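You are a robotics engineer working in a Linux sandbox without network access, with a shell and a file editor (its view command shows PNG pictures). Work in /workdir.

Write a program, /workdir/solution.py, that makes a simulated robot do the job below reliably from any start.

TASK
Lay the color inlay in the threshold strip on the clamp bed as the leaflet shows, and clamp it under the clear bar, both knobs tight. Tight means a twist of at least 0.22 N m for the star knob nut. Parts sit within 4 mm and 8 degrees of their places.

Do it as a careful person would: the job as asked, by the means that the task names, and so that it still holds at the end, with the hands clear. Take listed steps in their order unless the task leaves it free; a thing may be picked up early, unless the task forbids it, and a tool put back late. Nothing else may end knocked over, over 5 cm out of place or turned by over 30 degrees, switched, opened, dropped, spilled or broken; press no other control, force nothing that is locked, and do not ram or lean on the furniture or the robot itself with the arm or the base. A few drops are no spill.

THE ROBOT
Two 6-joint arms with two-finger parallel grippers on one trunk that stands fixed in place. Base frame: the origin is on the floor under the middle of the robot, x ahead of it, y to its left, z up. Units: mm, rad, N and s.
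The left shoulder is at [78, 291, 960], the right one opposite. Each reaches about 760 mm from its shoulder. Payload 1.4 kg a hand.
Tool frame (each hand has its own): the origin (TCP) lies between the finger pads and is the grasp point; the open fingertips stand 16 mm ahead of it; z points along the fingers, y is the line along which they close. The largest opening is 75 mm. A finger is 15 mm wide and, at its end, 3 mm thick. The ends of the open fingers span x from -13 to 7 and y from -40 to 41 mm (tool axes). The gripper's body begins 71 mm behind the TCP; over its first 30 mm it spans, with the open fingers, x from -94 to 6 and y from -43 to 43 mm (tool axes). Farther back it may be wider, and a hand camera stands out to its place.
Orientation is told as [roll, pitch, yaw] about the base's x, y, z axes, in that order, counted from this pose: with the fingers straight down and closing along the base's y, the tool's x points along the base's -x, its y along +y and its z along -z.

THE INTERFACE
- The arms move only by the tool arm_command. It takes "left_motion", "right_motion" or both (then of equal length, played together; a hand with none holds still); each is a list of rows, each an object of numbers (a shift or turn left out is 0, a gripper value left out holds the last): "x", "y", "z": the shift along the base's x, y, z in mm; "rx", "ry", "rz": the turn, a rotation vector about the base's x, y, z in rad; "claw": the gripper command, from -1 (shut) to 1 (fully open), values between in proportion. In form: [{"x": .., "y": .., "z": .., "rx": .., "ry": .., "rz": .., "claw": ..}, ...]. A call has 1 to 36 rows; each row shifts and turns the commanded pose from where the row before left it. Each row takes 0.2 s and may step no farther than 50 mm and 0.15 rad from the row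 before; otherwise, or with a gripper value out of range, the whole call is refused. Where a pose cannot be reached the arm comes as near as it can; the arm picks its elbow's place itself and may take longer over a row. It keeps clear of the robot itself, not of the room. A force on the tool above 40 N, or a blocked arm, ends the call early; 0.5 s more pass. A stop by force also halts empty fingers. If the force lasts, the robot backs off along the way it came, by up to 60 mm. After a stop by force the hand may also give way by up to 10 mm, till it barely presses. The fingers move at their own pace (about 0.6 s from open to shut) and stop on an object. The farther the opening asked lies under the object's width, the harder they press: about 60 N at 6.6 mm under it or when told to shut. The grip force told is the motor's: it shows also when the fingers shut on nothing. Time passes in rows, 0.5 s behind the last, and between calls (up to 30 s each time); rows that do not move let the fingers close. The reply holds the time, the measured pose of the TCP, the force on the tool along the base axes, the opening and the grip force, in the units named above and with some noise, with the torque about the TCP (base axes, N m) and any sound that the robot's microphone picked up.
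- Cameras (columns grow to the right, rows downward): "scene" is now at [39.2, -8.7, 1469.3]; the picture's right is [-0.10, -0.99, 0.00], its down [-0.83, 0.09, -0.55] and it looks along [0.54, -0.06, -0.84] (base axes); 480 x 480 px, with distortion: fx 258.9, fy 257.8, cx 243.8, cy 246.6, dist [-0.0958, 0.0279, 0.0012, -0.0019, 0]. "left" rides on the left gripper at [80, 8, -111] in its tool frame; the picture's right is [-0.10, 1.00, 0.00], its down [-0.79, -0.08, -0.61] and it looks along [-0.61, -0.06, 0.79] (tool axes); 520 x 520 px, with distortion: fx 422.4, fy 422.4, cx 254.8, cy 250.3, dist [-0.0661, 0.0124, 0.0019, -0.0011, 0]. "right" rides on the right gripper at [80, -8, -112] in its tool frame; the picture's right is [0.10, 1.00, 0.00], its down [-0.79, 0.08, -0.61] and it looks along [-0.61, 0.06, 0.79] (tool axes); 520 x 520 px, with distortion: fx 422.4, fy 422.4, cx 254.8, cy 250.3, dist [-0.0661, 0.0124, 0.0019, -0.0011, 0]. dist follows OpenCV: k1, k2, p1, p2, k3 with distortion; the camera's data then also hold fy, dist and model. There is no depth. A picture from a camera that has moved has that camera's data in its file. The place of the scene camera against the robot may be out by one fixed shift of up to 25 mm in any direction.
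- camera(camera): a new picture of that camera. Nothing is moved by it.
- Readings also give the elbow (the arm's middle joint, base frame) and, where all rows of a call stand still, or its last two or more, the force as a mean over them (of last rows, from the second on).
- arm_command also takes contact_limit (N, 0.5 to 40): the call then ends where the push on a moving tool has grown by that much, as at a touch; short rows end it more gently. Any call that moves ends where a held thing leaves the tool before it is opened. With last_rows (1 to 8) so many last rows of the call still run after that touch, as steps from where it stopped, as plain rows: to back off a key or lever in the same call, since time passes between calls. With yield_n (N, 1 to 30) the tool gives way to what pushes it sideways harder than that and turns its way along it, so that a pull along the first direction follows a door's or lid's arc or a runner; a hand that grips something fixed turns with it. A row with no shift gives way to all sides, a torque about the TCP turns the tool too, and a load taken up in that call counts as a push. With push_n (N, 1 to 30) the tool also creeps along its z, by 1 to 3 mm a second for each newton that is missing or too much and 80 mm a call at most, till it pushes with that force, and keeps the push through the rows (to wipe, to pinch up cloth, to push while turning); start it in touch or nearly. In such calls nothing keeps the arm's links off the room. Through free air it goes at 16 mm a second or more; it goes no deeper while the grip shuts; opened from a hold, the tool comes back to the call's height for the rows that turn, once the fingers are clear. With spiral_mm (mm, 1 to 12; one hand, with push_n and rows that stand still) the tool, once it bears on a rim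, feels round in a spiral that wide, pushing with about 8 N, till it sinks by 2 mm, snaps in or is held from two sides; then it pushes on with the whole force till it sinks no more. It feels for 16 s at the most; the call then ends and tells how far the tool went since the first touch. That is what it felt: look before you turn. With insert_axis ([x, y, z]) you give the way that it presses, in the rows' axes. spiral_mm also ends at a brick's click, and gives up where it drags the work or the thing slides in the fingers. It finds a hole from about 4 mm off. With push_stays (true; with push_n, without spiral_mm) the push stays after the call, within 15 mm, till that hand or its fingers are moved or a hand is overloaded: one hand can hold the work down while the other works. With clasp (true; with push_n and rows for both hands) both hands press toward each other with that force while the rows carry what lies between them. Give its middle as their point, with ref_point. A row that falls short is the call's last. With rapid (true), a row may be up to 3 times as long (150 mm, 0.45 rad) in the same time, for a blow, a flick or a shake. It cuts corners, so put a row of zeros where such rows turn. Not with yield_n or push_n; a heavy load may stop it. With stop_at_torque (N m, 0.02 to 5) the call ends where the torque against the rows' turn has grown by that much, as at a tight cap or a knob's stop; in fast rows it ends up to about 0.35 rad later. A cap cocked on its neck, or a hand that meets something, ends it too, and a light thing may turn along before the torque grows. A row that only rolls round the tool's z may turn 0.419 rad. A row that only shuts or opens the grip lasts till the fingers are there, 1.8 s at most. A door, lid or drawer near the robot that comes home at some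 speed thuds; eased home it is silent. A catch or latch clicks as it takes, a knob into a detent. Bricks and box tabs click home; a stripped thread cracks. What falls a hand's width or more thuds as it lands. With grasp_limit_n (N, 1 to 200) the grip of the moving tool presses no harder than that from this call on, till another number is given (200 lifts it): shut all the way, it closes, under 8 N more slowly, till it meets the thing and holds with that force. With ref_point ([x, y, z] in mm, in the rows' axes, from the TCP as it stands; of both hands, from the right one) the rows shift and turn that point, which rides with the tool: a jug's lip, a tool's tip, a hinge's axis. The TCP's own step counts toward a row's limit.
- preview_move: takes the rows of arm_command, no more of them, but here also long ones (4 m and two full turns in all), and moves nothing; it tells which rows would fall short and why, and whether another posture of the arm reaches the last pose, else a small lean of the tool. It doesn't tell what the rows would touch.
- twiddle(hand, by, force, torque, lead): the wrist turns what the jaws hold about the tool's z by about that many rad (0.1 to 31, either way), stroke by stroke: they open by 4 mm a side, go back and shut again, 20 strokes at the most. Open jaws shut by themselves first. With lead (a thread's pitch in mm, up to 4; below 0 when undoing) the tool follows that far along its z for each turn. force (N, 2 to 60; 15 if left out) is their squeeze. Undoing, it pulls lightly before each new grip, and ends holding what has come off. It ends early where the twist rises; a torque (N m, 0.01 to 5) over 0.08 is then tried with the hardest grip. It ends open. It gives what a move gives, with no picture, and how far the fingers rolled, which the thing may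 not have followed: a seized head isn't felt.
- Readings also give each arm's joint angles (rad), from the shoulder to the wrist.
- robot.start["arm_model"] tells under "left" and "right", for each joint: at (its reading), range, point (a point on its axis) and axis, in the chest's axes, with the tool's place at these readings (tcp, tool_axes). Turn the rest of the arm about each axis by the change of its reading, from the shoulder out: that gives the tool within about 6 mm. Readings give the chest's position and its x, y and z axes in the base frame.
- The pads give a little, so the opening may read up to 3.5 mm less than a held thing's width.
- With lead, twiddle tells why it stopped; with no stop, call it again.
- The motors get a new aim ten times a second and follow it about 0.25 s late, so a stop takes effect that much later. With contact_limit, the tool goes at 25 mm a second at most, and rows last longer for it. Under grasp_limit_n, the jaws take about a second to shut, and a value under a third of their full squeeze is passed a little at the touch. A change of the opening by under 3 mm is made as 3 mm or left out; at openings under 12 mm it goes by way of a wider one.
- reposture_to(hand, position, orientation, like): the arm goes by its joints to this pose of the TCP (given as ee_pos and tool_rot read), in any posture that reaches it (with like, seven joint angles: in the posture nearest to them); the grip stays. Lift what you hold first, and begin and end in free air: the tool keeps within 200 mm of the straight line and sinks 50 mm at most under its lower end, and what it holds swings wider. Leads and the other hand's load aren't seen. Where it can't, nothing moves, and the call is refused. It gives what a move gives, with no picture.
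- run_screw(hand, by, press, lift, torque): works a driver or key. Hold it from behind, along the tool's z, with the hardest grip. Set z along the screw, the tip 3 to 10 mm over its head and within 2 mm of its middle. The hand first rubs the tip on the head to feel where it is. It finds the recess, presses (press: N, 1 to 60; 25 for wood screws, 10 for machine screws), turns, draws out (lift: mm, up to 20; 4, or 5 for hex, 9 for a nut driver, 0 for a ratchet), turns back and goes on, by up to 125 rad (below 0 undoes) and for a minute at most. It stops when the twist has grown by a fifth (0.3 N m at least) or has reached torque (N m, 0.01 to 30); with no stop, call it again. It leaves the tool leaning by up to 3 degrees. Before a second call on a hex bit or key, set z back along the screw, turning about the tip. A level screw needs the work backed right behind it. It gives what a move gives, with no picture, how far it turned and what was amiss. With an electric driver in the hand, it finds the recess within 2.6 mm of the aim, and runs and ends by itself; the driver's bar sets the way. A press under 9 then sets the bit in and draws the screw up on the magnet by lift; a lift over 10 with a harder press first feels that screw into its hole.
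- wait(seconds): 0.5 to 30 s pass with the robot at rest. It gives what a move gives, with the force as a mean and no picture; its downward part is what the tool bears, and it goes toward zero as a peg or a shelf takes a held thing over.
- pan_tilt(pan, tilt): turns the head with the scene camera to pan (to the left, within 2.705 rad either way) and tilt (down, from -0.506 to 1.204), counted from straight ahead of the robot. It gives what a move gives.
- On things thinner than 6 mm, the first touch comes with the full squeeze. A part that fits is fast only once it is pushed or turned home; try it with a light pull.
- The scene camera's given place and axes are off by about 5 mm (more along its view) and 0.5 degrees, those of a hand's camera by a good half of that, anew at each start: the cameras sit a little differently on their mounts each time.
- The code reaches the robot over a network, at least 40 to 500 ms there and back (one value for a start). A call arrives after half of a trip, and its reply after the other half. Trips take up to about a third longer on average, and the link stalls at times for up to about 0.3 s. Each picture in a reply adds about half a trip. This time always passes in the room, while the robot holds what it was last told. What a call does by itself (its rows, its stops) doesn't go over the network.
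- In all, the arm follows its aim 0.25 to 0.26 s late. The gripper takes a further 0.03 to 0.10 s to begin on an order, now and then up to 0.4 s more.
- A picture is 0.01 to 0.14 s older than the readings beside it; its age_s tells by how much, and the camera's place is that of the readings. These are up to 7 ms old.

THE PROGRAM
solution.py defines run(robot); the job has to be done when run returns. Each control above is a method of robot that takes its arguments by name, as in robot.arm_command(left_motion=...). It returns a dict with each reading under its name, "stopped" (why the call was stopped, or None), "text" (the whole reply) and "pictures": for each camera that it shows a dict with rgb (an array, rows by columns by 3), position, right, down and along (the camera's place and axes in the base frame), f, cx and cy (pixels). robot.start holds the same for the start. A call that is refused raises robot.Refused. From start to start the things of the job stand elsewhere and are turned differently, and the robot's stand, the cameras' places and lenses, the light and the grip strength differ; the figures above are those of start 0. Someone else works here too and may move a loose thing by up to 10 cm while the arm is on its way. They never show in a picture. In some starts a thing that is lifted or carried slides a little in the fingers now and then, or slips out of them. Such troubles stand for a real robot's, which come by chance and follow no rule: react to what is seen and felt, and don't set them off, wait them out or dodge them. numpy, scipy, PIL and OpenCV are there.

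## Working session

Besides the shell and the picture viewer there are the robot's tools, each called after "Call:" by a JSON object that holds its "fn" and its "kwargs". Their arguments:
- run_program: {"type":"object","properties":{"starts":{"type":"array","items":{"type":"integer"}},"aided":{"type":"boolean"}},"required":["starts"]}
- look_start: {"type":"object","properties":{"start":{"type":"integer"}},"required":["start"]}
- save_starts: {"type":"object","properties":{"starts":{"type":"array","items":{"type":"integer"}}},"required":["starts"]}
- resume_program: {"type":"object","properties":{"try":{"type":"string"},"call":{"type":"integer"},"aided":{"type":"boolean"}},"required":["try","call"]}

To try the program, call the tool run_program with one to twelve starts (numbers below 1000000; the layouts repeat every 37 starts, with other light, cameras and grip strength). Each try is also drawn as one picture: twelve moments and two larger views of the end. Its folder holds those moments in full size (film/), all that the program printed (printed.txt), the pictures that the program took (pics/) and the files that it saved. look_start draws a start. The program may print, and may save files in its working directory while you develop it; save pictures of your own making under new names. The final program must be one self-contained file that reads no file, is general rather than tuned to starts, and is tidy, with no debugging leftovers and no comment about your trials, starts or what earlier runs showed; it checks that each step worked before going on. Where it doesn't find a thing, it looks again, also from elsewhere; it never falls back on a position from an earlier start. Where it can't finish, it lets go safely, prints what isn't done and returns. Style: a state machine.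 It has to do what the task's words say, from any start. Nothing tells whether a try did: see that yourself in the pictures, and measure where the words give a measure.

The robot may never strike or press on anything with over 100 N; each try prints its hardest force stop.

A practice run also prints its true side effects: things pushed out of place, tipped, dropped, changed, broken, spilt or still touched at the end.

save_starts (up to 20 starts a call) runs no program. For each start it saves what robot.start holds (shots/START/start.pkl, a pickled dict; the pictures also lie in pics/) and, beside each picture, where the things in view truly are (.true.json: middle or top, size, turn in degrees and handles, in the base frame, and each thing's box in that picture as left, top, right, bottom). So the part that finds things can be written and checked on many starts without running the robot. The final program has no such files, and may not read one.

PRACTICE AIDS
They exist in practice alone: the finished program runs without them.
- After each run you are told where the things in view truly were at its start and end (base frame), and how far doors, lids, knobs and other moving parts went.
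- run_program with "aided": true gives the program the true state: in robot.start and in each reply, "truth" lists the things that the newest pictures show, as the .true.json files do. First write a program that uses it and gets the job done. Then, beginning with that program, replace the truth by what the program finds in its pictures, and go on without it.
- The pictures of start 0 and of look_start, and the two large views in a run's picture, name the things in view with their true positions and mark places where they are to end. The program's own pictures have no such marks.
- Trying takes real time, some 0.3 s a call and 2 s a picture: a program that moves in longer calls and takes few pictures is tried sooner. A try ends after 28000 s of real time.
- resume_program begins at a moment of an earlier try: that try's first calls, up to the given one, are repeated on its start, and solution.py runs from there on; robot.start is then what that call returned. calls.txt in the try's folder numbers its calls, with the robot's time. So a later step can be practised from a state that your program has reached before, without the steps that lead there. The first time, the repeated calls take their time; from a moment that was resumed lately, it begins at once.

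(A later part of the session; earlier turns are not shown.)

Call:
{"fn": "run_program", "kwargs": {"starts": [74,81,84,121,86,20,21,22,23,24,25,26]}}

```text
start 74: the program ran to its end; ended at 3104 s after 1292 calls; force stops 0; side effects: none; picture: runs/044_start74/film.png
truly, at the start (base frame, mm): grooved threshold strip middle [418.0, -133.0, 758.0], turned 84.0 degrees; blue inlay piece middle [563.0, 237.0, 758.0], turned 37.0 degrees; blue inlay piece middle [561.0, -391.0, 758.0], turned -163.0 degrees; brown inlay piece middle [637.0, -390.0, 758.0], turned -166.0 degrees; brown inlay piece middle [374.0, -341.0, 750.0], turned 48.0 degrees; green inlay piece middle [467.0, -441.0, 758.0], turned 116.0 degrees; green inlay piece middle [408.0, 228.0, 758.0], turned -170.0 degrees; pink inlay piece middle [644.0, 197.0, 758.0], turned -41.0 degrees; pink inlay piece middle [418.0, 326.0, 758.0], turned 1.0 degrees; black inlay piece middle [481.0, 302.0, 758.0], turned -128.0 degrees; black inlay piece middle [498.0, -344.0, 758.0], turned -97.0 degrees; clear pressure bar middle [721.0, -102.0, 755.0], turned 106.0 degrees; star knob nut middle [433.0, 172.0, 763.0], turned -160.0 degrees; star knob nut middle [601.0, -285.0, 763.0], turned -172.0 degrees
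truly, at the end (base frame, mm): grooved threshold strip middle [567.0, -69.0, 778.0], turned 90.0 degrees; blue inlay piece middle [568.0, -58.0, 787.0], turned -90.0 degrees; blue inlay piece middle [567.0, -83.0, 787.0], turned -91.0 degrees; brown inlay piece middle [567.0, -107.0, 787.0], turned -90.0 degrees; brown inlay piece middle [567.0, -32.0, 787.0], turned 90.0 degrees; green inlay piece middle [568.0, -130.0, 787.0], turned -90.0 degrees; green inlay piece middle [568.0, -8.0, 787.0], turned 90.0 degrees; pink inlay piece middle [568.0, 16.0, 787.0], turned -90.0 degrees; pink inlay piece middle [567.0, -154.0, 787.0], turned 90.0 degrees; black inlay piece middle [568.0, 36.0, 787.0], turned 90.0 degrees; black inlay piece middle [567.0, -175.0, 787.0], turned -90.0 degrees; clear pressure bar middle [568.0, -71.0, 799.0], turned 90.0 degrees; star knob nut middle [567.0, 82.0, 817.0], turned 156.0 degrees; star knob nut middle [566.0, -222.0, 817.0], turned 57.0 degrees
The inlay is laid and clamped.

start 81: the program ran to its end; ended at 2404 s after 1167 calls; force stops 0; side effects: none; picture: runs/044_start81/film.png
truly, at the start (base frame, mm): grooved threshold strip middle [402.0, -93.0, 758.0], turned -90.0 degrees; blue inlay piece middle [562.0, 280.0, 758.0], turned -82.0 degrees; blue inlay piece middle [580.0, -313.0, 758.0], turned -89.0 degrees; brown inlay piece middle [375.0, -295.0, 752.0], turned -105.0 degrees; brown inlay piece middle [545.0, -248.0, 758.0], turned 173.0 degrees; green inlay piece middle [403.0, -352.0, 758.0], turned 98.0 degrees; green inlay piece middle [472.0, 206.0, 758.0], turned 55.0 degrees; pink inlay piece middle [419.0, 371.0, 758.0], turned -177.0 degrees; pink inlay piece middle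 [472.0, 269.0, 758.0], turned 112.0 degrees; black inlay piece middle [567.0, 390.0, 753.0], turned -4.0 degrees; black inlay piece middle [649.0, -291.0, 758.0], turned -127.0 degrees; clear pressure bar middle [729.0, -85.0, 754.0], turned -77.0 degrees; star knob nut middle [617.0, 303.0, 763.0], turned -93.0 degrees; star knob nut middle [579.0, -389.0, 763.0], turned 59.0 degrees
truly, at the end (base frame, mm): grooved threshold strip middle [566.0, -20.0, 778.0], turned -90.0 degrees; blue inlay piece middle [566.0, -6.0, 787.0], turned 90.0 degrees; blue inlay piece middle [565.0, -33.0, 787.0], turned 90.0 degrees; brown inlay piece middle [565.0, -57.0, 787.0], turned -90.0 degrees; brown inlay piece middle [566.0, 18.0, 787.0], turned 90.0 degrees; green inlay piece middle [566.0, -80.0, 787.0], turned -90.0 degrees; green inlay piece middle [566.0, 42.0, 787.0], turned 90.0 degrees; pink inlay piece middle [566.0, -104.0, 787.0], turned 90.0 degrees; pink inlay piece middle [566.0, 65.0, 787.0], turned 90.0 degrees; black inlay piece middle [566.0, 86.0, 787.0], turned 90.0 degrees; black inlay piece middle [566.0, -125.0, 787.0], turned -90.0 degrees; clear pressure bar middle [567.0, -20.0, 799.0], turned -90.0 degrees; star knob nut middle [567.0, 132.0, 817.0], turned 126.0 degrees; star knob nut middle [565.0, -172.0, 817.0], turned -11.0 degrees
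The inlay is laid and clamped.

start 84: the program ran to its end; ended at 3083 s after 1348 calls; force stops 0; side effects: none; picture: runs/044_start84/film.png
truly, at the start (base frame, mm): grooved threshold strip middle [452.0, -20.0, 758.0], turned -90.0 degrees; blue inlay piece middle [573.0, 377.0, 758.0], turned 104.0 degrees; blue inlay piece middle [381.0, -411.0, 752.0], turned 38.0 degrees; brown inlay piece middle [416.0, -292.0, 758.0], turned 12.0 degrees; brown inlay piece middle [563.0, -347.0, 758.0], turned -117.0 degrees; green inlay piece middle [425.0, -220.0, 758.0], turned 163.0 degrees; green inlay piece middle [604.0, 277.0, 758.0], turned -134.0 degrees; pink inlay piece middle [491.0, 348.0, 758.0], turned -49.0 degrees; pink inlay piece middle [429.0, 324.0, 758.0], turned -101.0 degrees; black inlay piece middle [426.0, 210.0, 758.0], turned -118.0 degrees; black inlay piece middle [521.0, -445.0, 746.0], turned -170.0 degrees; clear pressure bar middle [726.0, -6.0, 755.0], turned 105.0 degrees; star knob nut middle [601.0, 205.0, 763.0], turned -102.0 degrees; star knob nut middle [568.0, -265.0, 763.0], turned 110.0 degrees; inlay parts board middle [547.0, -20.0, 746.0], turned -90.0 degrees; inlay clamp bed middle [567.0, -20.0, 782.0], turned -90.0 degrees
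truly, at the end (base frame, mm): grooved threshold strip middle [565.0, -19.0, 778.0], turned -90.0 degrees; blue inlay piece middle [566.0, -5.0, 787.0], turned 90.0 degrees; blue inlay piece middle [565.0, -31.0, 787.0], turned -91.0 degrees; brown inlay piece middle [566.0, 19.0, 787.0], turned 90.0 degrees; brown inlay piece middle [565.0, -57.0, 787.0], turned -91.0 degrees; green inlay piece middle [565.0, -81.0, 787.0], turned -90.0 degrees; green inlay piece middle [565.0, 42.0, 787.0], turned 90.0 degrees; pink inlay piece middle [565.0, -104.0, 787.0], turned -90.0 degrees; pink inlay piece middle [565.0, 66.0, 787.0], turned 90.0 degrees; black inlay piece middle [566.0, 86.0, 787.0], turned 90.0 degrees; black inlay piece middle [565.0, -125.0, 787.0], turned -90.0 degrees; clear pressure bar middle [567.0, -21.0, 799.0], turned 90.0 degrees; star knob nut middle [567.0, 132.0, 817.0], turned 172.0 degrees; star knob nut middle [565.0, -172.0, 817.0], turned -65.0 degrees
The inlay is laid and clamped.

start 121: the program ran to its end; ended at 2576 s after 1236 calls; force stops 0; side effects: none; picture: runs/044_start121/film.png
truly, at the start (base frame, mm): grooved threshold strip middle [452.0, -20.0, 758.0], turned -90.0 degrees; blue inlay piece middle [573.0, 377.0, 758.0], turned 104.0 degrees; blue inlay piece middle [381.0, -411.0, 752.0], turned 38.0 degrees; brown inlay piece middle [416.0, -292.0, 758.0], turned 12.0 degrees; brown inlay piece middle [563.0, -347.0, 758.0], turned -117.0 degrees; green inlay piece middle [425.0, -220.0, 758.0], turned 163.0 degrees; pink inlay piece middle [491.0, 348.0, 758.0], turned -49.0 degrees; pink inlay piece middle [429.0, 324.0, 758.0], turned -101.0 degrees; black inlay piece middle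 [426.0, 210.0, 758.0], turned -118.0 degrees; black inlay piece middle [521.0, -445.0, 746.0], turned -170.0 degrees; clear pressure bar middle [726.0, -6.0, 755.0], turned 105.0 degrees; star knob nut middle [601.0, 205.0, 763.0], turned -102.0 degrees; star knob nut middle [568.0, -265.0, 763.0], turned 110.0 degrees; inlay parts board middle [547.0, -20.0, 746.0], turned -90.0 degrees; inlay clamp bed middle [567.0, -20.0, 782.0], turned -90.0 degrees
truly, at the end (base frame, mm): grooved threshold strip middle [567.0, -21.0, 778.0], turned -90.0 degrees; blue inlay piece middle [567.0, -8.0, 787.0], turned -90.0 degrees; blue inlay piece middle [567.0, -33.0, 787.0], turned -90.0 degrees; brown inlay piece middle [567.0, 17.0, 787.0], turned 90.0 degrees; brown inlay piece middle [567.0, -58.0, 787.0], turned -90.0 degrees; green inlay piece middle [567.0, -81.0, 787.0], turned -90.0 degrees; green inlay piece middle [567.0, 40.0, 787.0], turned 90.0 degrees; pink inlay piece middle [567.0, -105.0, 787.0], turned -90.0 degrees; pink inlay piece middle [567.0, 64.0, 787.0], turned -90.0 degrees; black inlay piece middle [567.0, 85.0, 787.0], turned 90.0 degrees; black inlay piece middle [567.0, -126.0, 787.0], turned -90.0 degrees; clear pressure bar middle [568.0, -21.0, 799.0], turned 90.0 degrees; star knob nut middle [567.0, 132.0, 817.0], turned 112.0 degrees; star knob nut middle [566.0, -172.0, 817.0], turned -66.0 degrees
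The inlay is laid and clamped.

start 86: the program ran to its end; ended at 2565 s after 1136 calls; force stops 0; side effects: none; picture: runs/044_start86/film.png
truly, at the start (base frame, mm): grooved threshold strip middle [452.0, -70.0, 758.0], turned -90.0 degrees; blue inlay piece middle [420.0, 288.0, 758.0], turned -120.0 degrees; blue inlay piece middle [395.0, -277.0, 758.0], turned -142.0 degrees; brown inlay piece middle [432.0, -485.0, 746.0], turned -59.0 degrees; brown inlay piece middle [512.0, -371.0, 758.0], turned -25.0 degrees; green inlay piece middle [517.0, -293.0, 758.0], turned 71.0 degrees; green inlay piece middle [540.0, 286.0, 758.0], turned 97.0 degrees; pink inlay piece middle [438.0, 159.0, 758.0], turned 71.0 degrees; pink inlay piece middle [504.0, 156.0, 758.0], turned -117.0 degrees; black inlay piece middle [488.0, 327.0, 758.0], turned -171.0 degrees; black inlay piece middle [589.0, -303.0, 758.0], turned -38.0 degrees; clear pressure bar middle [710.0, -232.0, 757.0], turned 70.0 degrees; star knob nut middle [462.0, 219.0, 763.0], turned -180.0 degrees; star knob nut middle [521.0, -432.0, 763.0], turned 133.0 degrees; inlay parts board middle [547.0, -70.0, 746.0], turned -90.0 degrees; inlay clamp bed middle [567.0, -70.0, 782.0], turned -90.0 degrees
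truly, at the end (base frame, mm): grooved threshold strip middle [566.0, -69.0, 778.0], turned -90.0 degrees; blue inlay piece middle [566.0, -81.0, 787.0], turned 89.0 degrees; blue inlay piece middle [566.0, -55.0, 787.0], turned 89.0 degrees; brown inlay piece middle [566.0, -107.0, 787.0], turned -91.0 degrees; brown inlay piece middle [566.0, -32.0, 787.0], turned 89.0 degrees; green inlay piece middle [566.0, -131.0, 787.0], turned -90.0 degrees; green inlay piece middle [566.0, -8.0, 787.0], turned 90.0 degrees; pink inlay piece middle [566.0, 16.0, 787.0], turned -90.0 degrees; pink inlay piece middle [565.0, -154.0, 787.0], turned 90.0 degrees; black inlay piece middle [566.0, 36.0, 787.0], turned 90.0 degrees; black inlay piece middle [565.0, -175.0, 787.0], turned -90.0 degrees; clear pressure bar middle [567.0, -71.0, 799.0], turned 90.0 degrees; star knob nut middle [567.0, 82.0, 817.0], turned -24.0 degrees; star knob nut middle [565.0, -222.0, 817.0], turned 62.0 degrees
The inlay is laid and clamped.

start 20: the program ran to its end; ended at 2468 s after 1149 calls; force stops 0; side effects: none; picture: runs/044_start20/film.png
truly, at the start (base frame, mm): grooved threshold strip middle [452.0, -120.0, 758.0], turned -90.0 degrees; blue inlay piece middle [437.0, 110.0, 758.0], turned -80.0 degrees; blue inlay piece middle [486.0, -340.0, 758.0], turned -119.0 degrees; brown inlay piece middle [468.0, -573.0, 746.0], turned -61.0 degrees; brown inlay piece middle [668.0, -395.0, 758.0], turned -160.0 degrees; green inlay piece middle [471.0, -474.0, 758.0], turned -107.0 degrees; green inlay piece middle [500.0, 184.0, 758.0], turned -119.0 degrees; pink inlay piece middle [584.0, 238.0, 758.0], turned -107.0 degrees; pink inlay piece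 middle [401.0, 211.0, 758.0], turned 7.0 degrees; black inlay piece middle [521.0, 306.0, 746.0], turned -68.0 degrees; black inlay piece middle [544.0, -362.0, 758.0], turned -66.0 degrees; clear pressure bar middle [721.0, -182.0, 756.0], turned -109.0 degrees; star knob nut middle [635.0, 131.0, 763.0], turned 99.0 degrees; star knob nut middle [529.0, -491.0, 763.0], turned 57.0 degrees; inlay parts board middle [547.0, -120.0, 746.0], turned -90.0 degrees; inlay clamp bed middle [567.0, -120.0, 782.0], turned -90.0 degrees
truly, at the end (base frame, mm): grooved threshold strip middle [566.0, -120.0, 778.0], turned -90.0 degrees; blue inlay piece middle [566.0, -107.0, 787.0], turned -91.0 degrees; blue inlay piece middle [566.0, -133.0, 787.0], turned -91.0 degrees; brown inlay piece middle [566.0, -157.0, 787.0], turned -90.0 degrees; brown inlay piece middle [566.0, -82.0, 787.0], turned 89.0 degrees; green inlay piece middle [566.0, -181.0, 787.0], turned -90.0 degrees; green inlay piece middle [566.0, -59.0, 787.0], turned 90.0 degrees; pink inlay piece middle [566.0, -205.0, 787.0], turned -90.0 degrees; pink inlay piece middle [566.0, -35.0, 787.0], turned -90.0 degrees; black inlay piece middle [567.0, -15.0, 787.0], turned 90.0 degrees; black inlay piece middle [565.0, -225.0, 787.0], turned -90.0 degrees; clear pressure bar middle [567.0, -120.0, 799.0], turned -90.0 degrees; star knob nut middle [567.0, 32.0, 817.0], turned -23.0 degrees; star knob nut middle [566.0, -272.0, 817.0], turned -18.0 degrees
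The inlay is laid and clamped.

start 21: the program ran to its end; ended at 1846 s after 879 calls; force stops 0; side effects: none; picture: runs/044_start21/film.png
truly, at the start (base frame, mm): grooved threshold strip middle [285.0, -102.0, 758.0], turned 93.0 degrees; blue inlay piece middle [266.0, 285.0, 758.0], turned 20.0 degrees; blue inlay piece middle [408.0, -363.0, 758.0], turned -143.0 degrees; brown inlay piece middle [422.0, -232.0, 758.0], turned -33.0 degrees; brown inlay piece middle [350.0, -400.0, 758.0], turned 73.0 degrees; green inlay piece middle [233.0, -394.0, 753.0], turned -129.0 degrees; green inlay piece middle [419.0, 304.0, 758.0], turned -103.0 degrees; pink inlay piece middle [387.0, 228.0, 758.0], turned -21.0 degrees; pink inlay piece middle [283.0, 368.0, 758.0], turned 46.0 degrees; black inlay piece middle [360.0, 317.0, 758.0], turned 152.0 degrees; black inlay piece middle [257.0, -454.0, 746.0], turned 153.0 degrees; clear pressure bar middle [547.0, -53.0, 758.0], turned 96.0 degrees; star knob nut middle [507.0, 262.0, 763.0], turned -115.0 degrees; star knob nut middle [530.0, -292.0, 763.0], turned 49.0 degrees; inlay clamp bed middle [417.0, -20.0, 782.0], turned -90.0 degrees; inlay parts board middle [397.0, -20.0, 746.0], turned -90.0 degrees
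truly, at the end (base frame, mm): grooved threshold strip middle [417.0, -19.0, 778.0], turned 90.0 degrees; blue inlay piece middle [417.0, -6.0, 787.0], turned -89.0 degrees; blue inlay piece middle [416.0, -33.0, 787.0], turned -90.0 degrees; brown inlay piece middle [416.0, 19.0, 787.0], turned 90.0 degrees; brown inlay piece middle [416.0, -57.0, 787.0], turned -90.0 degrees; green inlay piece middle [417.0, -80.0, 787.0], turned -90.0 degrees; green inlay piece middle [416.0, 42.0, 787.0], turned 90.0 degrees; pink inlay piece middle [417.0, 66.0, 787.0], turned -90.0 degrees; pink inlay piece middle [417.0, -104.0, 787.0], turned -90.0 degrees; black inlay piece middle [417.0, 86.0, 787.0], turned 90.0 degrees; black inlay piece middle [416.0, -124.0, 787.0], turned -90.0 degrees; clear pressure bar middle [418.0, -19.0, 799.0], turned 90.0 degrees; star knob nut middle [418.0, 133.0, 817.0], turned 98.0 degrees; star knob nut middle [417.0, -171.0, 817.0], turned 116.0 degrees; folded crew t-shirt middle [421.0, -809.0, 769.0], turned -89.0 degrees; folded crew t-shirt middle [438.0, -804.0, 749.0], turned -91.0 degrees
The inlay is laid and clamped.

start 22: the program ran to its end; ended at 1767 s after 791 calls; force stops 0; side effects: none; picture: runs/044_start22/film.png
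truly, at the start (base frame, mm): grooved threshold strip middle [352.0, -20.0, 758.0], turned -90.0 degrees; blue inlay piece middle [453.0, 321.0, 758.0], turned 165.0 degrees; blue inlay piece middle [303.0, -231.0, 758.0], turned -125.0 degrees; brown inlay piece middle [440.0, -245.0, 758.0], turned -27.0 degrees; brown inlay piece middle [277.0, -358.0, 746.0], turned 90.0 degrees; green inlay piece middle [488.0, -373.0, 758.0], turned -9.0 degrees; green inlay piece middle [405.0, 393.0, 752.0], turned -176.0 degrees; pink inlay piece middle [528.0, 318.0, 758.0], turned -176.0 degrees; pink inlay piece middle [330.0, 338.0, 758.0], turned 112.0 degrees; black inlay piece middle [389.0, 273.0, 758.0], turned 98.0 degrees; black inlay piece middle [481.0, -452.0, 746.0], turned -156.0 degrees; clear pressure bar middle [567.0, -20.0, 758.0], turned -90.0 degrees; star knob nut middle [437.0, 211.0, 763.0], turned -125.0 degrees; star knob nut middle [476.0, -315.0, 763.0], turned 19.0 degrees; inlay clamp bed middle [467.0, -20.0, 782.0], turned -90.0 degrees; inlay parts board middle [447.0, -20.0, 746.0], turned -90.0 degrees
truly, at the end (base frame, mm): grooved threshold strip middle [467.0, -20.0, 778.0], turned -90.0 degrees; blue inlay piece middle [467.0, -32.0, 787.0], turned 90.0 degrees; blue inlay piece middle [466.0, -9.0, 787.0], turned -90.0 degrees; brown inlay piece middle [467.0, 17.0, 787.0], turned 88.0 degrees; brown inlay piece middle [467.0, -58.0, 787.0], turned -90.0 degrees; green inlay piece middle [467.0, -81.0, 787.0], turned -90.0 degrees; green inlay piece middle [466.0, 41.0, 787.0], turned 90.0 degrees; pink inlay piece middle [467.0, 65.0, 787.0], turned 90.0 degrees; pink inlay piece middle [467.0, -105.0, 787.0], turned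 90.0 degrees; black inlay piece middle [467.0, 85.0, 787.0], turned 90.0 degrees; black inlay piece middle [466.0, -126.0, 787.0], turned -90.0 degrees; clear pressure bar middle [468.0, -20.0, 799.0], turned -90.0 degrees; star knob nut middle [467.0, 132.0, 817.0], turned -46.0 degrees; star knob nut middle [467.0, -172.0, 817.0], turned 138.0 degrees; folded crew t-shirt middle [471.0, -809.0, 769.0], turned -89.0 degrees
The inlay is laid and clamped.

start 23: the program ran to its end; ended at 1901 s after 886 calls; force stops 0; side effects: none; picture: runs/044_start23/film.png
truly, at the start (base frame, mm): grooved threshold strip middle [325.0, 9.0, 758.0], turned -101.0 degrees; blue inlay piece middle [337.0, 260.0, 758.0], turned -80.0 degrees; blue inlay piece middle [504.0, -277.0, 758.0], turned -84.0 degrees; brown inlay piece middle [339.0, -246.0, 758.0], turned -25.0 degrees; brown inlay piece middle [451.0, -351.0, 758.0], turned -179.0 degrees; green inlay piece middle [623.0, -183.0, 746.0], turned -14.0 degrees; green inlay piece middle [368.0, 416.0, 758.0], turned -96.0 degrees; pink inlay piece middle [501.0, 386.0, 758.0], turned -58.0 degrees; pink inlay piece middle [370.0, 324.0, 758.0], turned -37.0 degrees; black inlay piece middle [471.0, 264.0, 758.0], turned 27.0 degrees; black inlay piece middle [421.0, -186.0, 758.0], turned 93.0 degrees; clear pressure bar middle [616.0, 109.0, 756.0], turned 113.0 degrees; star knob nut middle [548.0, 311.0, 763.0], turned -95.0 degrees; star knob nut middle [368.0, -393.0, 751.0], turned -22.0 degrees; inlay clamp bed middle [467.0, 30.0, 782.0], turned -90.0 degrees; inlay parts board middle [447.0, 30.0, 746.0], turned -90.0 degrees
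truly, at the end (base frame, mm): grooved threshold strip middle [466.0, 31.0, 778.0], turned -90.0 degrees; blue inlay piece middle [466.0, 44.0, 787.0], turned -91.0 degrees; blue inlay piece middle [466.0, 18.0, 787.0], turned -90.0 degrees; brown inlay piece middle [467.0, 69.0, 787.0], turned 90.0 degrees; brown inlay piece middle [467.0, -7.0, 787.0], turned -90.0 degrees; green inlay piece middle [467.0, -30.0, 787.0], turned -90.0 degrees; green inlay piece middle [466.0, 92.0, 787.0], turned 90.0 degrees; pink inlay piece middle [467.0, -54.0, 787.0], turned -90.0 degrees; pink inlay piece middle [467.0, 116.0, 787.0], turned -90.0 degrees; black inlay piece middle [467.0, 136.0, 787.0], turned 90.0 degrees; black inlay piece middle [466.0, -74.0, 787.0], turned -90.0 degrees; clear pressure bar middle [468.0, 31.0, 799.0], turned 90.0 degrees; star knob nut middle [467.0, 183.0, 817.0], turned 81.0 degrees; star knob nut middle [467.0, -121.0, 817.0], turned -97.0 degrees; folded crew t-shirt middle [471.0, -759.0, 769.0], turned -89.0 degrees; folded crew t-shirt middle [488.0, -754.0, 749.0], turned -91.0 degrees
The inlay is laid and clamped.

start 24: the program ran to its end; ended at 2217 s after 1027 calls; force stops 0; side effects: none; picture: runs/044_start24/film.png
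truly, at the start (base frame, mm): grooved threshold strip middle [402.0, -20.0, 758.0], turned -90.0 degrees; blue inlay piece middle [349.0, 242.0, 758.0], turned -60.0 degrees; blue inlay piece middle [461.0, -374.0, 758.0], turned 158.0 degrees; brown inlay piece middle [563.0, -249.0, 758.0], turned 132.0 degrees; brown inlay piece middle [326.0, -228.0, 750.0], turned 16.0 degrees; green inlay piece middle [404.0, -236.0, 758.0], turned 123.0 degrees; green inlay piece middle [511.0, 247.0, 758.0], turned 56.0 degrees; pink inlay piece middle [355.0, 371.0, 758.0], turned -167.0 degrees; pink inlay piece middle [541.0, 353.0, 758.0], turned 8.0 degrees; black inlay piece middle [423.0, 386.0, 755.0], turned 88.0 degrees; black inlay piece middle [322.0, -398.0, 746.0], turned -114.0 degrees; clear pressure bar middle [617.0, -20.0, 758.0], turned -90.0 degrees; star knob nut middle [576.0, 276.0, 763.0], turned -65.0 degrees; star knob nut middle [543.0, -322.0, 763.0], turned 79.0 degrees; inlay clamp bed middle [517.0, -20.0, 782.0], turned -90.0 degrees; inlay parts board middle [497.0, -20.0, 746.0], turned -90.0 degrees
truly, at the end (base frame, mm): grooved threshold strip middle [517.0, -19.0, 778.0], turned 90.0 degrees; blue inlay piece middle [517.0, -6.0, 787.0], turned -91.0 degrees; blue inlay piece middle [517.0, -31.0, 787.0], turned 88.0 degrees; brown inlay piece middle [517.0, -56.0, 787.0], turned -92.0 degrees; brown inlay piece middle [517.0, 18.0, 787.0], turned 89.0 degrees; green inlay piece middle [517.0, -80.0, 787.0], turned -90.0 degrees; green inlay piece middle [517.0, 42.0, 787.0], turned 90.0 degrees; pink inlay piece middle [517.0, -104.0, 787.0], turned 90.0 degrees; pink inlay piece middle [517.0, 66.0, 787.0], turned -90.0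 degrees; black inlay piece middle [517.0, 86.0, 787.0], turned 90.0 degrees; black inlay piece middle [517.0, -124.0, 787.0], turned -90.0 degrees; clear pressure bar middle [517.0, -20.0, 799.0], turned -90.0 degrees; star knob nut middle [517.0, 132.0, 817.0], turned 171.0 degrees; star knob nut middle [516.0, -172.0, 817.0], turned -60.0 degrees
The inlay is laid and clamped.

start 25: the program ran to its end; ended at 576 s after 283 calls; force stops 0; side effects: none; picture: runs/044_start25/film.png
truly, at the start (base frame, mm): grooved threshold strip middle [275.0, -37.0, 758.0], turned 92.0 degrees; blue inlay piece middle [301.0, 189.0, 758.0], turned 160.0 degrees; blue inlay piece middle [362.0, -422.0, 758.0], turned -24.0 degrees; brown inlay piece middle [272.0, -457.0, 758.0], turned 160.0 degrees; brown inlay piece middle [415.0, -323.0, 758.0], turned -121.0 degrees; green inlay piece middle [548.0, -274.0, 758.0], turned -159.0 degrees; green inlay piece middle [364.0, 193.0, 758.0], turned 8.0 degrees; pink inlay piece middle [266.0, 285.0, 758.0], turned -118.0 degrees; pink inlay piece middle [436.0, 252.0, 758.0], turned 66.0 degrees; black inlay piece middle [495.0, 250.0, 758.0], turned 79.0 degrees; black inlay piece middle [530.0, -332.0, 758.0], turned 34.0 degrees; clear pressure bar middle [517.0, -70.0, 758.0], turned -90.0 degrees; star knob nut middle [362.0, 387.0, 751.0], turned -172.0 degrees; star knob nut middle [290.0, -518.0, 751.0], turned -77.0 degrees; inlay clamp bed middle [417.0, -70.0, 782.0], turned -90.0 degrees; inlay parts board middle [397.0, -70.0, 746.0], turned -90.0 degrees
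truly, at the end (base frame, mm): grooved threshold strip middle [416.0, -71.0, 778.0], turned 90.0 degrees; blue inlay piece middle [301.0, 189.0, 758.0], turned 160.0 degrees; blue inlay piece middle [362.0, -422.0, 758.0], turned -24.0 degrees; brown inlay piece middle [272.0, -457.0, 758.0], turned 160.0 degrees; brown inlay piece middle [415.0, -323.0, 758.0], turned -121.0 degrees; green inlay piece middle [548.0, -274.0, 758.0], turned -159.0 degrees; green inlay piece middle [298.0, -154.0, 758.0], turned -44.0 degrees; pink inlay piece middle [416.0, -155.0, 787.0], turned -90.0 degrees; pink inlay piece middle [417.0, 14.0, 787.0], turned -91.0 degrees; black inlay piece middle [417.0, 35.0, 787.0], turned 90.0 degrees; black inlay piece middle [416.0, -176.0, 787.0], turned -90.0 degrees; clear pressure bar middle [517.0, -70.0, 758.0], turned -90.0 degrees; star knob nut middle [362.0, 387.0, 751.0], turned -172.0 degrees; star knob nut middle [290.0, -518.0, 751.0], turned -77.0 degrees; towel middle [583.0, 455.0, 763.0], its own corners [[664.0, 477.0, 761.0], [506.0, 523.0, 745.0], [493.0, 442.0, 745.0], [663.0, 393.0, 779.0]], 23% lying open; towel tub middle [582.0, 458.0, 770.0], turned -90.0 degrees
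Not done: laying a green piece, laying a green piece, laying a brown piece, laying a brown piece, laying a blue piece, laying a blue piece, laying a bar, laying a knob, laying a knob, tightening the knobs (a move was cut short).

start 26: the program ran to its end; ended at 2067 s after 941 calls; force stops 0; side effects: none; picture: runs/044_start26/film.png
truly, at the start (base frame, mm): grooved threshold strip middle [352.0, 80.0, 758.0], turned -90.0 degrees; blue inlay piece middle [331.0, 352.0, 758.0], turned 62.0 degrees; blue inlay piece middle [335.0, -353.0, 746.0], turned 81.0 degrees; brown inlay piece middle [601.0, -125.0, 758.0], turned -152.0 degrees; brown inlay piece middle [308.0, -121.0, 758.0], turned -1.0 degrees; green inlay piece middle [527.0, -233.0, 758.0], turned -18.0 degrees; green inlay piece middle [541.0, 325.0, 758.0], turned 173.0 degrees; pink inlay piece middle [415.0, 506.0, 751.0], turned 162.0 degrees; pink inlay piece middle [297.0, 424.0, 758.0], turned 150.0 degrees; black inlay piece middle [430.0, 368.0, 758.0], turned -92.0 degrees; black inlay piece middle [457.0, -306.0, 758.0], turned 92.0 degrees; clear pressure bar middle [608.0, 101.0, 756.0], turned -93.0 degrees; star knob nut middle [321.0, 498.0, 752.0], turned 130.0 degrees; star knob nut middle [279.0, -208.0, 752.0], turned 51.0 degrees; inlay clamp bed middle [467.0, 80.0, 782.0], turned -90.0 degrees; inlay parts board middle [447.0, 80.0, 746.0], turned -90.0 degrees
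truly, at the end (base frame, mm): grooved threshold strip middle [467.0, 81.0, 778.0], turned -90.0 degrees; blue inlay piece middle [467.0, 94.0, 787.0], turned -90.0 degrees; blue inlay piece middle [467.0, 69.0, 787.0], turned -90.0 degrees; brown inlay piece middle [467.0, 43.0, 787.0], turned -91.0 degrees; brown inlay piece middle [467.0, 119.0, 787.0], turned 90.0 degrees; green inlay piece middle [467.0, 20.0, 787.0], turned -90.0 degrees; green inlay piece middle [467.0, 142.0, 787.0], turned 90.0 degrees; pink inlay piece middle [467.0, -4.0, 787.0], turned 90.0 degrees; pink inlay piece middle [467.0, 166.0, 787.0], turned 90.0 degrees; black inlay piece middle [467.0, 186.0, 787.0], turned 90.0 degrees; black inlay piece middle [467.0, -25.0, 787.0], turned -90.0 degrees; clear pressure bar middle [468.0, 80.0, 799.0], turned -90.0 degrees; star knob nut middle [467.0, 232.0, 817.0], turned -38.0 degrees; star knob nut middle [467.0, -72.0, 817.0], turned 141.0 degrees; folded crew t-shirt middle [471.0, -709.0, 769.0], turned -89.0 degrees; folded crew t-shirt middle [488.0, -704.0, 749.0], turned -91.0 degrees
The inlay is laid and clamped.
```

```bash
cd /workdir && grep -v '^     move' runs/044_start25/dbg.txt | grep -n 'STATE FIND (.green' | head -2; grep -v '^     move' runs/044_start25/dbg.txt | sed -n '/STATE FIND (.green/,$p' | cut -c1-330 | head -70
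```

```text
210:STATE FIND ('green piece', 0) call 212 t=445 cpu=41 rss=246
STATE FIND ('green piece', 0) call 212 t=445 cpu=41 rss=246
STATE TAKE ('green piece', 0) call 212 t=445 cpu=41 rss=246
plan green piece right 3.88 y8 l-36 r0 [-63.1 262.1  23.1] 41.6
look 53 right (0.74, 67) at [-60.5 262.3  71.4] moved [ 0.2  2.3 -0.1  0.1  0.   0.1]
  found green piece 9.24 [-53.4 263.8   6.1] -171.52 0.0
  refit 0.75 39 [-0.1  0.3  0.   0.   0.   0.3] [(0.75, 39)]
plan green piece right 3.84 y8 l-36 r0 [-60.7 262.7  23.2] 41.6
     press [-0.3  0.7  1.4  0.2 -0.1 -0.1]
     press [-0.   0.3  1.4  0.1 -0.1  0. ]
     press [-0.4  0.2 -1.3 -0.1  0.1  0.2]
  at grip [-0.4  0.2 -2.3 -0.1  0.1  0.2]
  closed 29.4 [-0.7 -0.3 -4.7 -0.3  0.2  0.1]
look 54 right (0.9, 69) at [-62.1 262.2  45.3] moved [-0.8  1.2 -0.   0.2  0.1  0.1]
  held 0.97 30 moved [-1.  -0.3 -0.9  0.1  0.2 -0.3] opening 29.4
  laying cost inf
STATE SHIFT ('green piece', 0) call 225 t=470 cpu=42 rss=246
stage 2.67 y-45 l-36 r0 [-128.   -84.    18.8] 0.0
   TEXT ["right hand out of reach, approached as far as the arm can: row 23 (row 23: the arm would meet the robot's body; short by 4.0 mm and 0.017 rad)"]
SETBACK a move was cut short
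STATE RECOVER ('green piece', 0) call 226 t=476 cpu=43 rss=246
     press [ 2.   2.1  0.6 -0.1  0.   0. ]
stage 2.67 y-45 l-36 r0 [-128.   -84.    18.8] 0.0
   TEXT ["right hand out of reach, approached as far as the arm can: row 2 (row 2: the arm would meet the robot's body; short by 6.0 mm and 0.0 rad)"]
SETBACK a move was cut short
STATE RECOVER ('green piece', 0) call 230 t=482 cpu=43 rss=246
     press [ 2.5  2.1  0.6  0.2 -0.2  0.3]
stage 2.67 y-45 l-36 r0 [-128.   -84.    18.8] 0.0
look 55 right (0.97, 111) at [-124.3  -82.1   47.1] moved [ 0.4 -0.2 -0.7 -0.   0.1  0. ]
   TEXT ["right hand out of reach, approached as far as the arm can: row 3 (row 3: the arm would meet the robot's body; short by 3.0 mm and 0.0 rad)"]
SETBACK a move was cut short
STATE RECOVER ('green piece', 0) call 236 t=491 cpu=43 rss=246
     press [-0.3  0.5 -1.5 -0.4  0.4 -0. ]
stage 2.67 y-45 l-36 r0 [-128.   -84.    18.8] 0.0
   TEXT ["right hand out of reach, approached as far as the arm can: row 2 (row 2: the arm would meet the robot's body; short by 15.0 mm and 0.0 rad)"]
SETBACK a move was cut short
STATE RECOVER ('green piece', 0) call 240 t=497 cpu=43 rss=246
     press [-0.7  0.7 -2.6 -0.1  0.5 -0.2]
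stage 2.67 y-45 l-36 r0 [-128.   -84.    18.8] 0.0
   TEXT ["right hand out of reach, approached as far as the arm can: row 2 (row 2: the arm would meet the robot's body; short by 20.0 mm and 0.0 rad)"]
SETBACK a move was cut short
STATE RECOVER ('green piece', 0) call 244 t=504 cpu=43 rss=246
     press [-0.7  0.2 -3.   0.   0.3 -0.1]
stage 2.67 y-45 l-36 r0 [-128.   -84.    18.8] 0.0
   TEXT ["right hand out of reach, approached as far as the arm can: row 2 (row 2: the arm would meet the robot's body; short by 22.0 mm and 0.0 rad)"]
SETBACK a move was cut short
STATE RECOVER ('green piece', 0) call 248 t=510 cpu=43 rss=246
     press [-0.3  1.  -1.3 -0.2  0.4 -0.1]
stage 2.67 y-45 l-36 r0 [-128.   -84.    18.8] 0.0
   TEXT ["right hand out of reach, approached as far as the arm can: row 2 (row 2: the arm would meet the robot's body; short by 21.0 mm and 0.0 rad)"]
SETBACK a move was cut short
STATE RECOVER ('green piece', 0) call 252 t=517 cpu=44 rss=246
     press [-0.4  0.7 -1.6 -0.2  0.2  0.2]
stage 2.67 y-45 l-36 r0 [-128.   -84.    18.8] 0.0
   TEXT ["right hand out of reach, approached as far as the arm can: row 2 (row 2: the arm would meet the robot's body; short by 21.0 mm and 0.0 rad)"]
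SETBACK a move was cut short
STATE RECOVER ('green piece', 0) call 256 t=523 cpu=44 rss=246
     press [ 0.1  1.4 -2.7 -0.3  0.3  0.1]
stage 2.67 y-45 l-36 r0 [-128.   -84.    18.8] 0.0
   TEXT ["right hand out of reach, approached as far as the arm can: row 2 (row 2: the arm would meet the robot's body; short by 22.0 mm and 0.0 rad)"]
SETBACK a move was cut short
STATE RECOVER ('green piece', 0) call 260 t=529 cpu=44 rss=246
     press [ 0.4  1.6 -3.8 -0.3  0.3  0.1]
stage 2.67 y-45 l-36 r0 [-128.   -84.    18.8] 0.0
   TEXT ["right hand out of reach, approached as far as the arm can: row 2 (row 2: the arm would meet the robot's body; short by 23.0 mm and 0.0 rad)"]
SETBACK a move was cut short
STATE RECOVER ('green piece', 0) call 264 t=536 cpu=44 rss=246
     press [-0.6  0.3 -1.6 -0.5  0.4 -0.1]
stage 2.67 y-45 l-36 r0 [-128.   -84.    18.8] 0.0
   TEXT ["right hand out of reach, approached as far as the arm can: row 2 (row 2: the arm would meet the robot's body; short by 21.0 mm and 0.0 rad)"]
SETBACK a move was cut short
```

```bash
cd /workdir && for d in runs/044_*; do echo "== $d"; grep -E 'SETBACK|STOPPED|CRASH|SOUND|^tow|^clasp' $d/dbg.txt | cut -c1-150 | uniq -c | head -14; done
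```

```text
== runs/044_start121
      1 clasp inf
      1 tow 11.15 right y-90 l0 r55 [163.1 -64.1  18.6] y-90 l0 r45 [131.4 -64.1  26. ]
      1 clasp 10.81 [-125.2    0.     9.1] 32.77 ['y0 l0 r-45', 'y180 l0 r63']
      1 tow 10.53 right y-90 l0 r55 [159.1 -65.7  18.4] y-90 l0 r40 [120.4 -65.7  27. ]
      1 clasp 7.13 [-124.2    0.     5.9] 21.57 ['y0 l0 r-45', 'y180 l0 r63']
      1 tow 9.94 right y-90 l0 r50 [156.3 -66.8  19.7] y-90 l0 r40 [110.9 -66.8  27. ]
      1 clasp 7.05 [-124.2    0.     6. ] 21.77 ['y0 l0 r-45', 'y180 l0 r63']
      1    STOPPED stopped in row 5 (right hand): the torque grew by the amount asked; the commanded pose is now the measured one
== runs/044_start20
      1 clasp inf
      1 tow 9.15 right y-90 l0 r45 [152.2 -23.   22.6] y-90 l0 r40 [133.3 -23.   27. ]
      1 clasp inf
      1 tow 8.89 right y-90 l0 r45 [150.7 -21.7  22.5] y-90 l0 r35 [125.2 -21.7  27.9]
      1 clasp inf
      1 tow 9.53 right y-90 l0 r45 [158.5 -18.2  14.2] y-90 l0 r40 [136.1 -18.2  15. ]
      1 clasp inf
      1 tow -0.8 right y-105 l0 r40 [ 149.  -237.4    7.1] y-105 l0 r40 [148.6 -90.4   7.2]
      1 clasp inf
      1 tow 4.12 right y-90 l0 r40 [ 158.1 -107.9    7. ] y-90 l0 r45 [156.  -40.9   6. ]
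      1 clasp 3.39 [-123.2   45.     3.2] 11.95 ['y0 l0 r-53', 'y180 l0 r45']
      1    STOPPED stopped in row 28 (right hand): the torque grew by the amount asked; the commanded pose is now the measured one
      1    STOPPED stopped in row 11 (right hand): the torque grew by the amount asked; the commanded pose is now the measured one
      1    STOPPED stopped in row 4 (left hand): the torque grew by the amount asked; the commanded pose is now the measured one
== runs/044_start21
      1 clasp 1.34 [-123.3    0.     3.3] 12.07 ['y0 l0 r-5', 'y180 l0 r10']
      1    STOPPED stopped in row 4 (left hand): the torque grew by the amount asked; the commanded pose is now the measured one
      1    STOPPED stopped in row 10 (right hand): the torque grew by the amount asked; the commanded pose is now the measured one
== runs/044_start22
      1 SETBACK no grip on the brown piece is in reach
      1 clasp 0.7 [-122.    0.    0.] 0.07 ['y0 l0 r-10', 'y180 l0 r7']
      1 SETBACK the bar is not where it was
      1 clasp 0.72 [-122.   45.    0.] 0.03 ['y0 l0 r-10', 'y180 l0 r10']
      1    STOPPED stopped in row 15 (right hand): the torque grew by the amount asked; the commanded pose is now the measured one
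      1    STOPPED stopped in row 23 (right hand): the torque grew by the amount asked; the commanded pose is now the measured one
      1    STOPPED stopped in row 10 (right hand): the held thing left the tool; the commanded pose is now the measured one
      1    STOPPED stopped in row 5 (left hand): the torque grew by the amount asked; the commanded pose is now the measured one
== runs/044_start23
      1 SETBACK the black piece is not where it was
      1 clasp 4.01 [-126.1    0.    11.8] 42.78 ['y0 l0 r-53', 'y180 l0 r55']
      1    STOPPED stopped in row 14 (right hand): the torque grew by the amount asked; the commanded pose is now the measured one
      1    STOPPED stopped in row 16 (right hand): the torque grew by the amount asked; the commanded pose is now the measured one
      1    STOPPED stopped in row 16 (left hand): the torque grew by the amount asked; the commanded pose is now the measured one
      1    STOPPED stopped in row 5 (right hand): the torque grew by the amount asked; the commanded pose is now the measured one
== runs/044_start24
      1 SETBACK the strip does not sit in the hand as it should
      1 clasp 1.12 [-122.    0.    0.] 0.1 ['y0 l0 r-20', 'y180 l0 r22']
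      1    STOPPED stopped in row 20 (right hand): the torque grew by the amount asked; the commanded pose is now the measured one
      1    STOPPED stopped in row 3 (left hand): the torque grew by the amount asked; the commanded pose is now the measured one
      1    STOPPED stopped in row 17 (left hand): the torque grew by the amount asked; the commanded pose is now the measured one
      1    STOPPED stopped in row 4 (left hand): the torque grew by the amount asked; the commanded pose is now the measured one
== runs/044_start25
     11 SETBACK a move was cut short
== runs/044_start26
      1    STOPPED stopped in row 11 (right hand): the held thing left the tool; the commanded pose is now the measured one
      1 SETBACK a move was stopped in row 11 (right hand): the held thing left the tool; the commanded pose is now the measured one
      1 clasp 3.29 [-126.4  -45.    12.8] 46.7 ['y0 l0 r-45', 'y180 l0 r45']
      1    STOPPED stopped in row 21 (right hand): the torque grew by the amount asked; the commanded pose is now the measured one
      1    STOPPED stopped in row 28 (right hand): the torque grew by the amount asked; the commanded pose is now the measured one
      1    STOPPED stopped in row 28 (left hand): the torque grew by the amount asked; the commanded pose is now the measured one
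== runs/044_start74
      1 SETBACK something is in the way of the right hand
      1    STOPPED stopped in row 7 (left hand): the held thing left the tool; the commanded pose is now the measured one
      1 SETBACK a move was stopped in row 7 (left hand): the held thing left the tool; the commanded pose is now the measured one
      1 clasp inf
      1 tow 9.3 right y-90 l0 r45 [ 161.3 -110.3   21.2] y-90 l0 r40 [ 135.5 -110.3   27. ]
      1 clasp 3.79 [-123.2    0.     3.2] 12.0 ['y0 l0 r-50', 'y180 l0 r42']
      2    STOPPED stopped in row 4 (right hand): the torque grew by the amount asked; the commanded pose is now the measured one
      1    STOPPED stopped in row 4 (left hand): the torque grew by the amount asked; the commanded pose is now the measured one
== runs/044_start81
      1 clasp inf
      1 tow 8.46 right y-90 l0 r45 [ 165.1 -144.4   20.6] y-90 l0 r35 [ 121.5 -144.4   27.9]
      1 clasp 3.88 [-123.2    0.     3.2] 12.0 ['y0 l0 r-48', 'y180 l0 r42']
      1    STOPPED stopped in row 7 (right hand): the held thing left the tool; the commanded pose is now the measured one
      1 SETBACK a move was stopped in row 7 (right hand): the held thing left the tool; the commanded pose is now the measured one
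      1    STOPPED stopped in row 30 (right hand): the torque grew by the amount asked; the commanded pose is now the measured one
      1    STOPPED stopped in row 8 (right hand): the torque grew by the amount asked; the commanded pose is now the measured one
== runs/044_start84
      5 SETBACK something is in the way of the right hand
      1 clasp inf
      1 tow 11.21 right y-90 l0 r55 [163.6 -64.3  18.3] y-90 l0 r45 [131.8 -64.3  26. ]
      1 clasp 9.56 [-125.3    0.     9.1] 32.86 ['y0 l0 r-45', 'y180 l0 r63']
      1 tow 10.45 right y-90 l0 r55 [158.2 -66.4  18.6] y-90 l0 r40 [118.3 -66.4  27. ]
      1 clasp 6.74 [-124.3    0.     6.1] 22.2 ['y0 l0 r-48', 'y180 l0 r63']
      1 tow 9.8 right y-90 l0 r50 [155.1 -67.7  19.8] y-90 l0 r40 [108.2 -67.7  27. ]
      1 clasp 6.19 [-124.3    0.     6.1] 22.23 ['y0 l0 r-48', 'y180 l0 r63']
      1    STOPPED stopped in row 16 (right hand): the torque grew by the amount asked; the commanded pose is now the measured one
      1    STOPPED stopped in row 6 (right hand): the torque grew by the amount asked; the commanded pose is now the measured one
     17    STOPPED stopped in row 4 (right hand): the torque grew by the amount asked; the commanded pose is now the measured one
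      1    STOPPED stopped in row 6 (right hand): the torque grew by the amount asked; the commanded pose is now the measured one
      1    STOPPED stopped in row 4 (right hand): the torque grew by the amount asked; the commanded pose is now the measured one
      2    STOPPED stopped in row 5 (right hand): the torque grew by the amount asked; the commanded pose is now the measured one
== runs/044_start86
      1 SETBACK the black piece is not where it was
      1 clasp inf
      1 tow 7.75 right y-90 l0 r45 [ 172.9 -134.5   15.9] y-90 l0 r40 [ 154.  -134.5   24. ]
      1 clasp inf
      1 tow 6.33 right y-90 l0 r40 [ 154.3 -128.8   24.1] y-90 l0 r35 [ 131.9 -128.8   24.9]
      1 clasp inf
      1 tow 5.74 right y-90 l0 r40 [ 142.5 -127.4   24.2] y-90 l0 r35 [ 123.5 -127.4   24.9]
      1 clasp inf
      1 tow -3.44 right y-105 l0 r30 [  93.  -344.5   20.8] y-105 l0 r25 [ 102.5 -198.    21.5]
      1 clasp 3.29 [-123.3    0.     3.3] 12.04 ['y0 l0 r-48', 'y180 l0 r33']
      1    STOPPED stopped in row 30 (right hand): the torque grew by the amount asked; the commanded pose is now the measured one
      1    STOPPED stopped in row 10 (right hand): the torque grew by the amount asked; the commanded pose is now the measured one
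      1    STOPPED stopped in row 15 (right hand): the torque grew by the amount asked; the commanded pose is now the measured one
      1    STOPPED stopped in row 4 (right hand): the torque grew by the amount asked; the commanded pose is now the measured one
```

```bash
cd /workdir && ls -l --time-style=full-iso runs/044_start74/film.png runs/044_start25/film.png; grep -l "robot's body" runs/*/dbg.txt; grep -h "TEXT" runs/04[04]*/dbg.txt | cut -c1-160 | sed 's/[0-9.]\+/N/g' | sort | uniq -c | sort -rn | head; echo; grep -v '^     move' runs/044_start84/dbg.txt | grep -B14 'SETBACK something' | cut -c1-170 | head -64
```

```text
-rw-r--r-- 1 agent agent 989394 1970-01-01 00:00:00.000000000 +0000 runs/044_start25/film.png
-rw-r--r-- 1 agent agent 996794 1970-01-01 00:00:00.000000000 +0000 runs/044_start74/film.png
runs/044_start25/dbg.txt
     11    TEXT ["right hand out of reach, approached as far as the arm can: row N (row N: the arm would meet the robot's body; short by N mm and N rad)"]

     press [-1.5  1.4 -2.5 -0.1 -0.   0.1]
     press [-0.9  0.4 -2.1 -0.   0.2 -0. ]
look 98 right (1.0, 58) at [ -1.1 -19.9  52.4] moved [ 0.2  0.   0.5  0.  -0.  -0. ]
  inlay 0.93 168 [-0.6  1.   0.2 -0.   0.  -0. ]
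  set 2.53 [-2.5  0.  -2. ]
STATE CHECK ('blue piece', 1) call 514 t=1180 cpu=66 rss=227
look 99 right (1.0, 121) at [ -2.  -20.3  92.4] moved [-0.  -0.3 -0.1 -0.  -0.   0. ]
  inlay 0.95 336 [-0.6  0.5  0.2 -0.   0.  -0. ]
  lies 0.97 33 ratio 0.53 slide 2.51
STATE CHOOSE ('blue piece', 1) call 515 t=1180 cpu=66 rss=227
STATE ADJUST ('blue piece', 1) call 515 t=1180 cpu=66 rss=227
plan blue piece right 8.7 y90 l-54 r0 [-0.6  4.1 49.9] 41.6
look 100 right (0.97, 253) at [ 2.3 -0.7 95.4] moved [ 0.3 -0.4  0.1 -0.1  0.2 -0.1]
plan blue piece right 8.34 y90 l-54 r0 [-0.6  4.1 49.9] 41.6
SETBACK something is in the way of the right hand
STATE RECOVER ('blue piece', 1) call 523 t=1206 cpu=68 rss=227
STATE CHOOSE ('blue piece', 1) call 530 t=1217 cpu=68 rss=227
STATE ADJUST ('blue piece', 1) call 530 t=1217 cpu=68 rss=227
plan blue piece right 8.33 y90 l-54 r0 [-0.6  4.1 49.9] 41.6
look 101 right (0.95, 244) at [-0.6  3.  97.9] moved [ 0.6 -0.5  0.2  0.1  0.1 -0.1]
plan blue piece right 8.32 y90 l-54 r0 [-0.6  4.1 49.9] 41.6
SETBACK something is in the way of the right hand
STATE RECOVER ('blue piece', 1) call 537 t=1230 cpu=69 rss=227
STATE CHOOSE ('blue piece', 1) call 544 t=1241 cpu=69 rss=227
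STATE ADJUST ('blue piece', 1) call 544 t=1241 cpu=69 rss=227
plan blue piece right 8.31 y90 l-54 r0 [-0.6  4.1 49.9] 41.6
look 102 right (0.97, 249) at [ 2.   3.8 96. ] moved [ 0.3 -0.3  0.4 -0.   0.  -0.1]
plan blue piece right 8.42 y90 l-54 r0 [-0.6  4.1 49.9] 41.6
SETBACK something is in the way of the right hand
STATE RECOVER ('blue piece', 1) call 551 t=1254 cpu=71 rss=227
STATE CHOOSE ('blue piece', 1) call 558 t=1265 cpu=71 rss=227
STATE ADJUST ('blue piece', 1) call 558 t=1265 cpu=71 rss=227
plan blue piece right 8.41 y90 l-54 r0 [-0.6  4.1 49.9] 41.6
look 103 right (0.96, 248) at [ 2.1  1.4 97.2] moved [ 0.6 -1.   0.1 -0.   0.1 -0.2]
plan blue piece right 8.34 y90 l-54 r0 [-0.6  4.1 49.9] 41.6
SETBACK something is in the way of the right hand
STATE RECOVER ('blue piece', 1) call 565 t=1278 cpu=72 rss=227
STATE CHOOSE ('blue piece', 1) call 572 t=1289 cpu=72 rss=227
STATE ADJUST ('blue piece', 1) call 572 t=1289 cpu=72 rss=227
plan blue piece right 8.34 y90 l-54 r0 [-0.6  4.1 49.9] 41.6
look 104 right (0.96, 252) at [ 0.1  2.3 92.8] moved [ 0.2 -0.6 -0.4  0.   0.2 -0.1]
plan blue piece right 8.33 y90 l-54 r0 [-0.6  4.1 49.9] 41.6
SETBACK something is in the way of the right hand
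```

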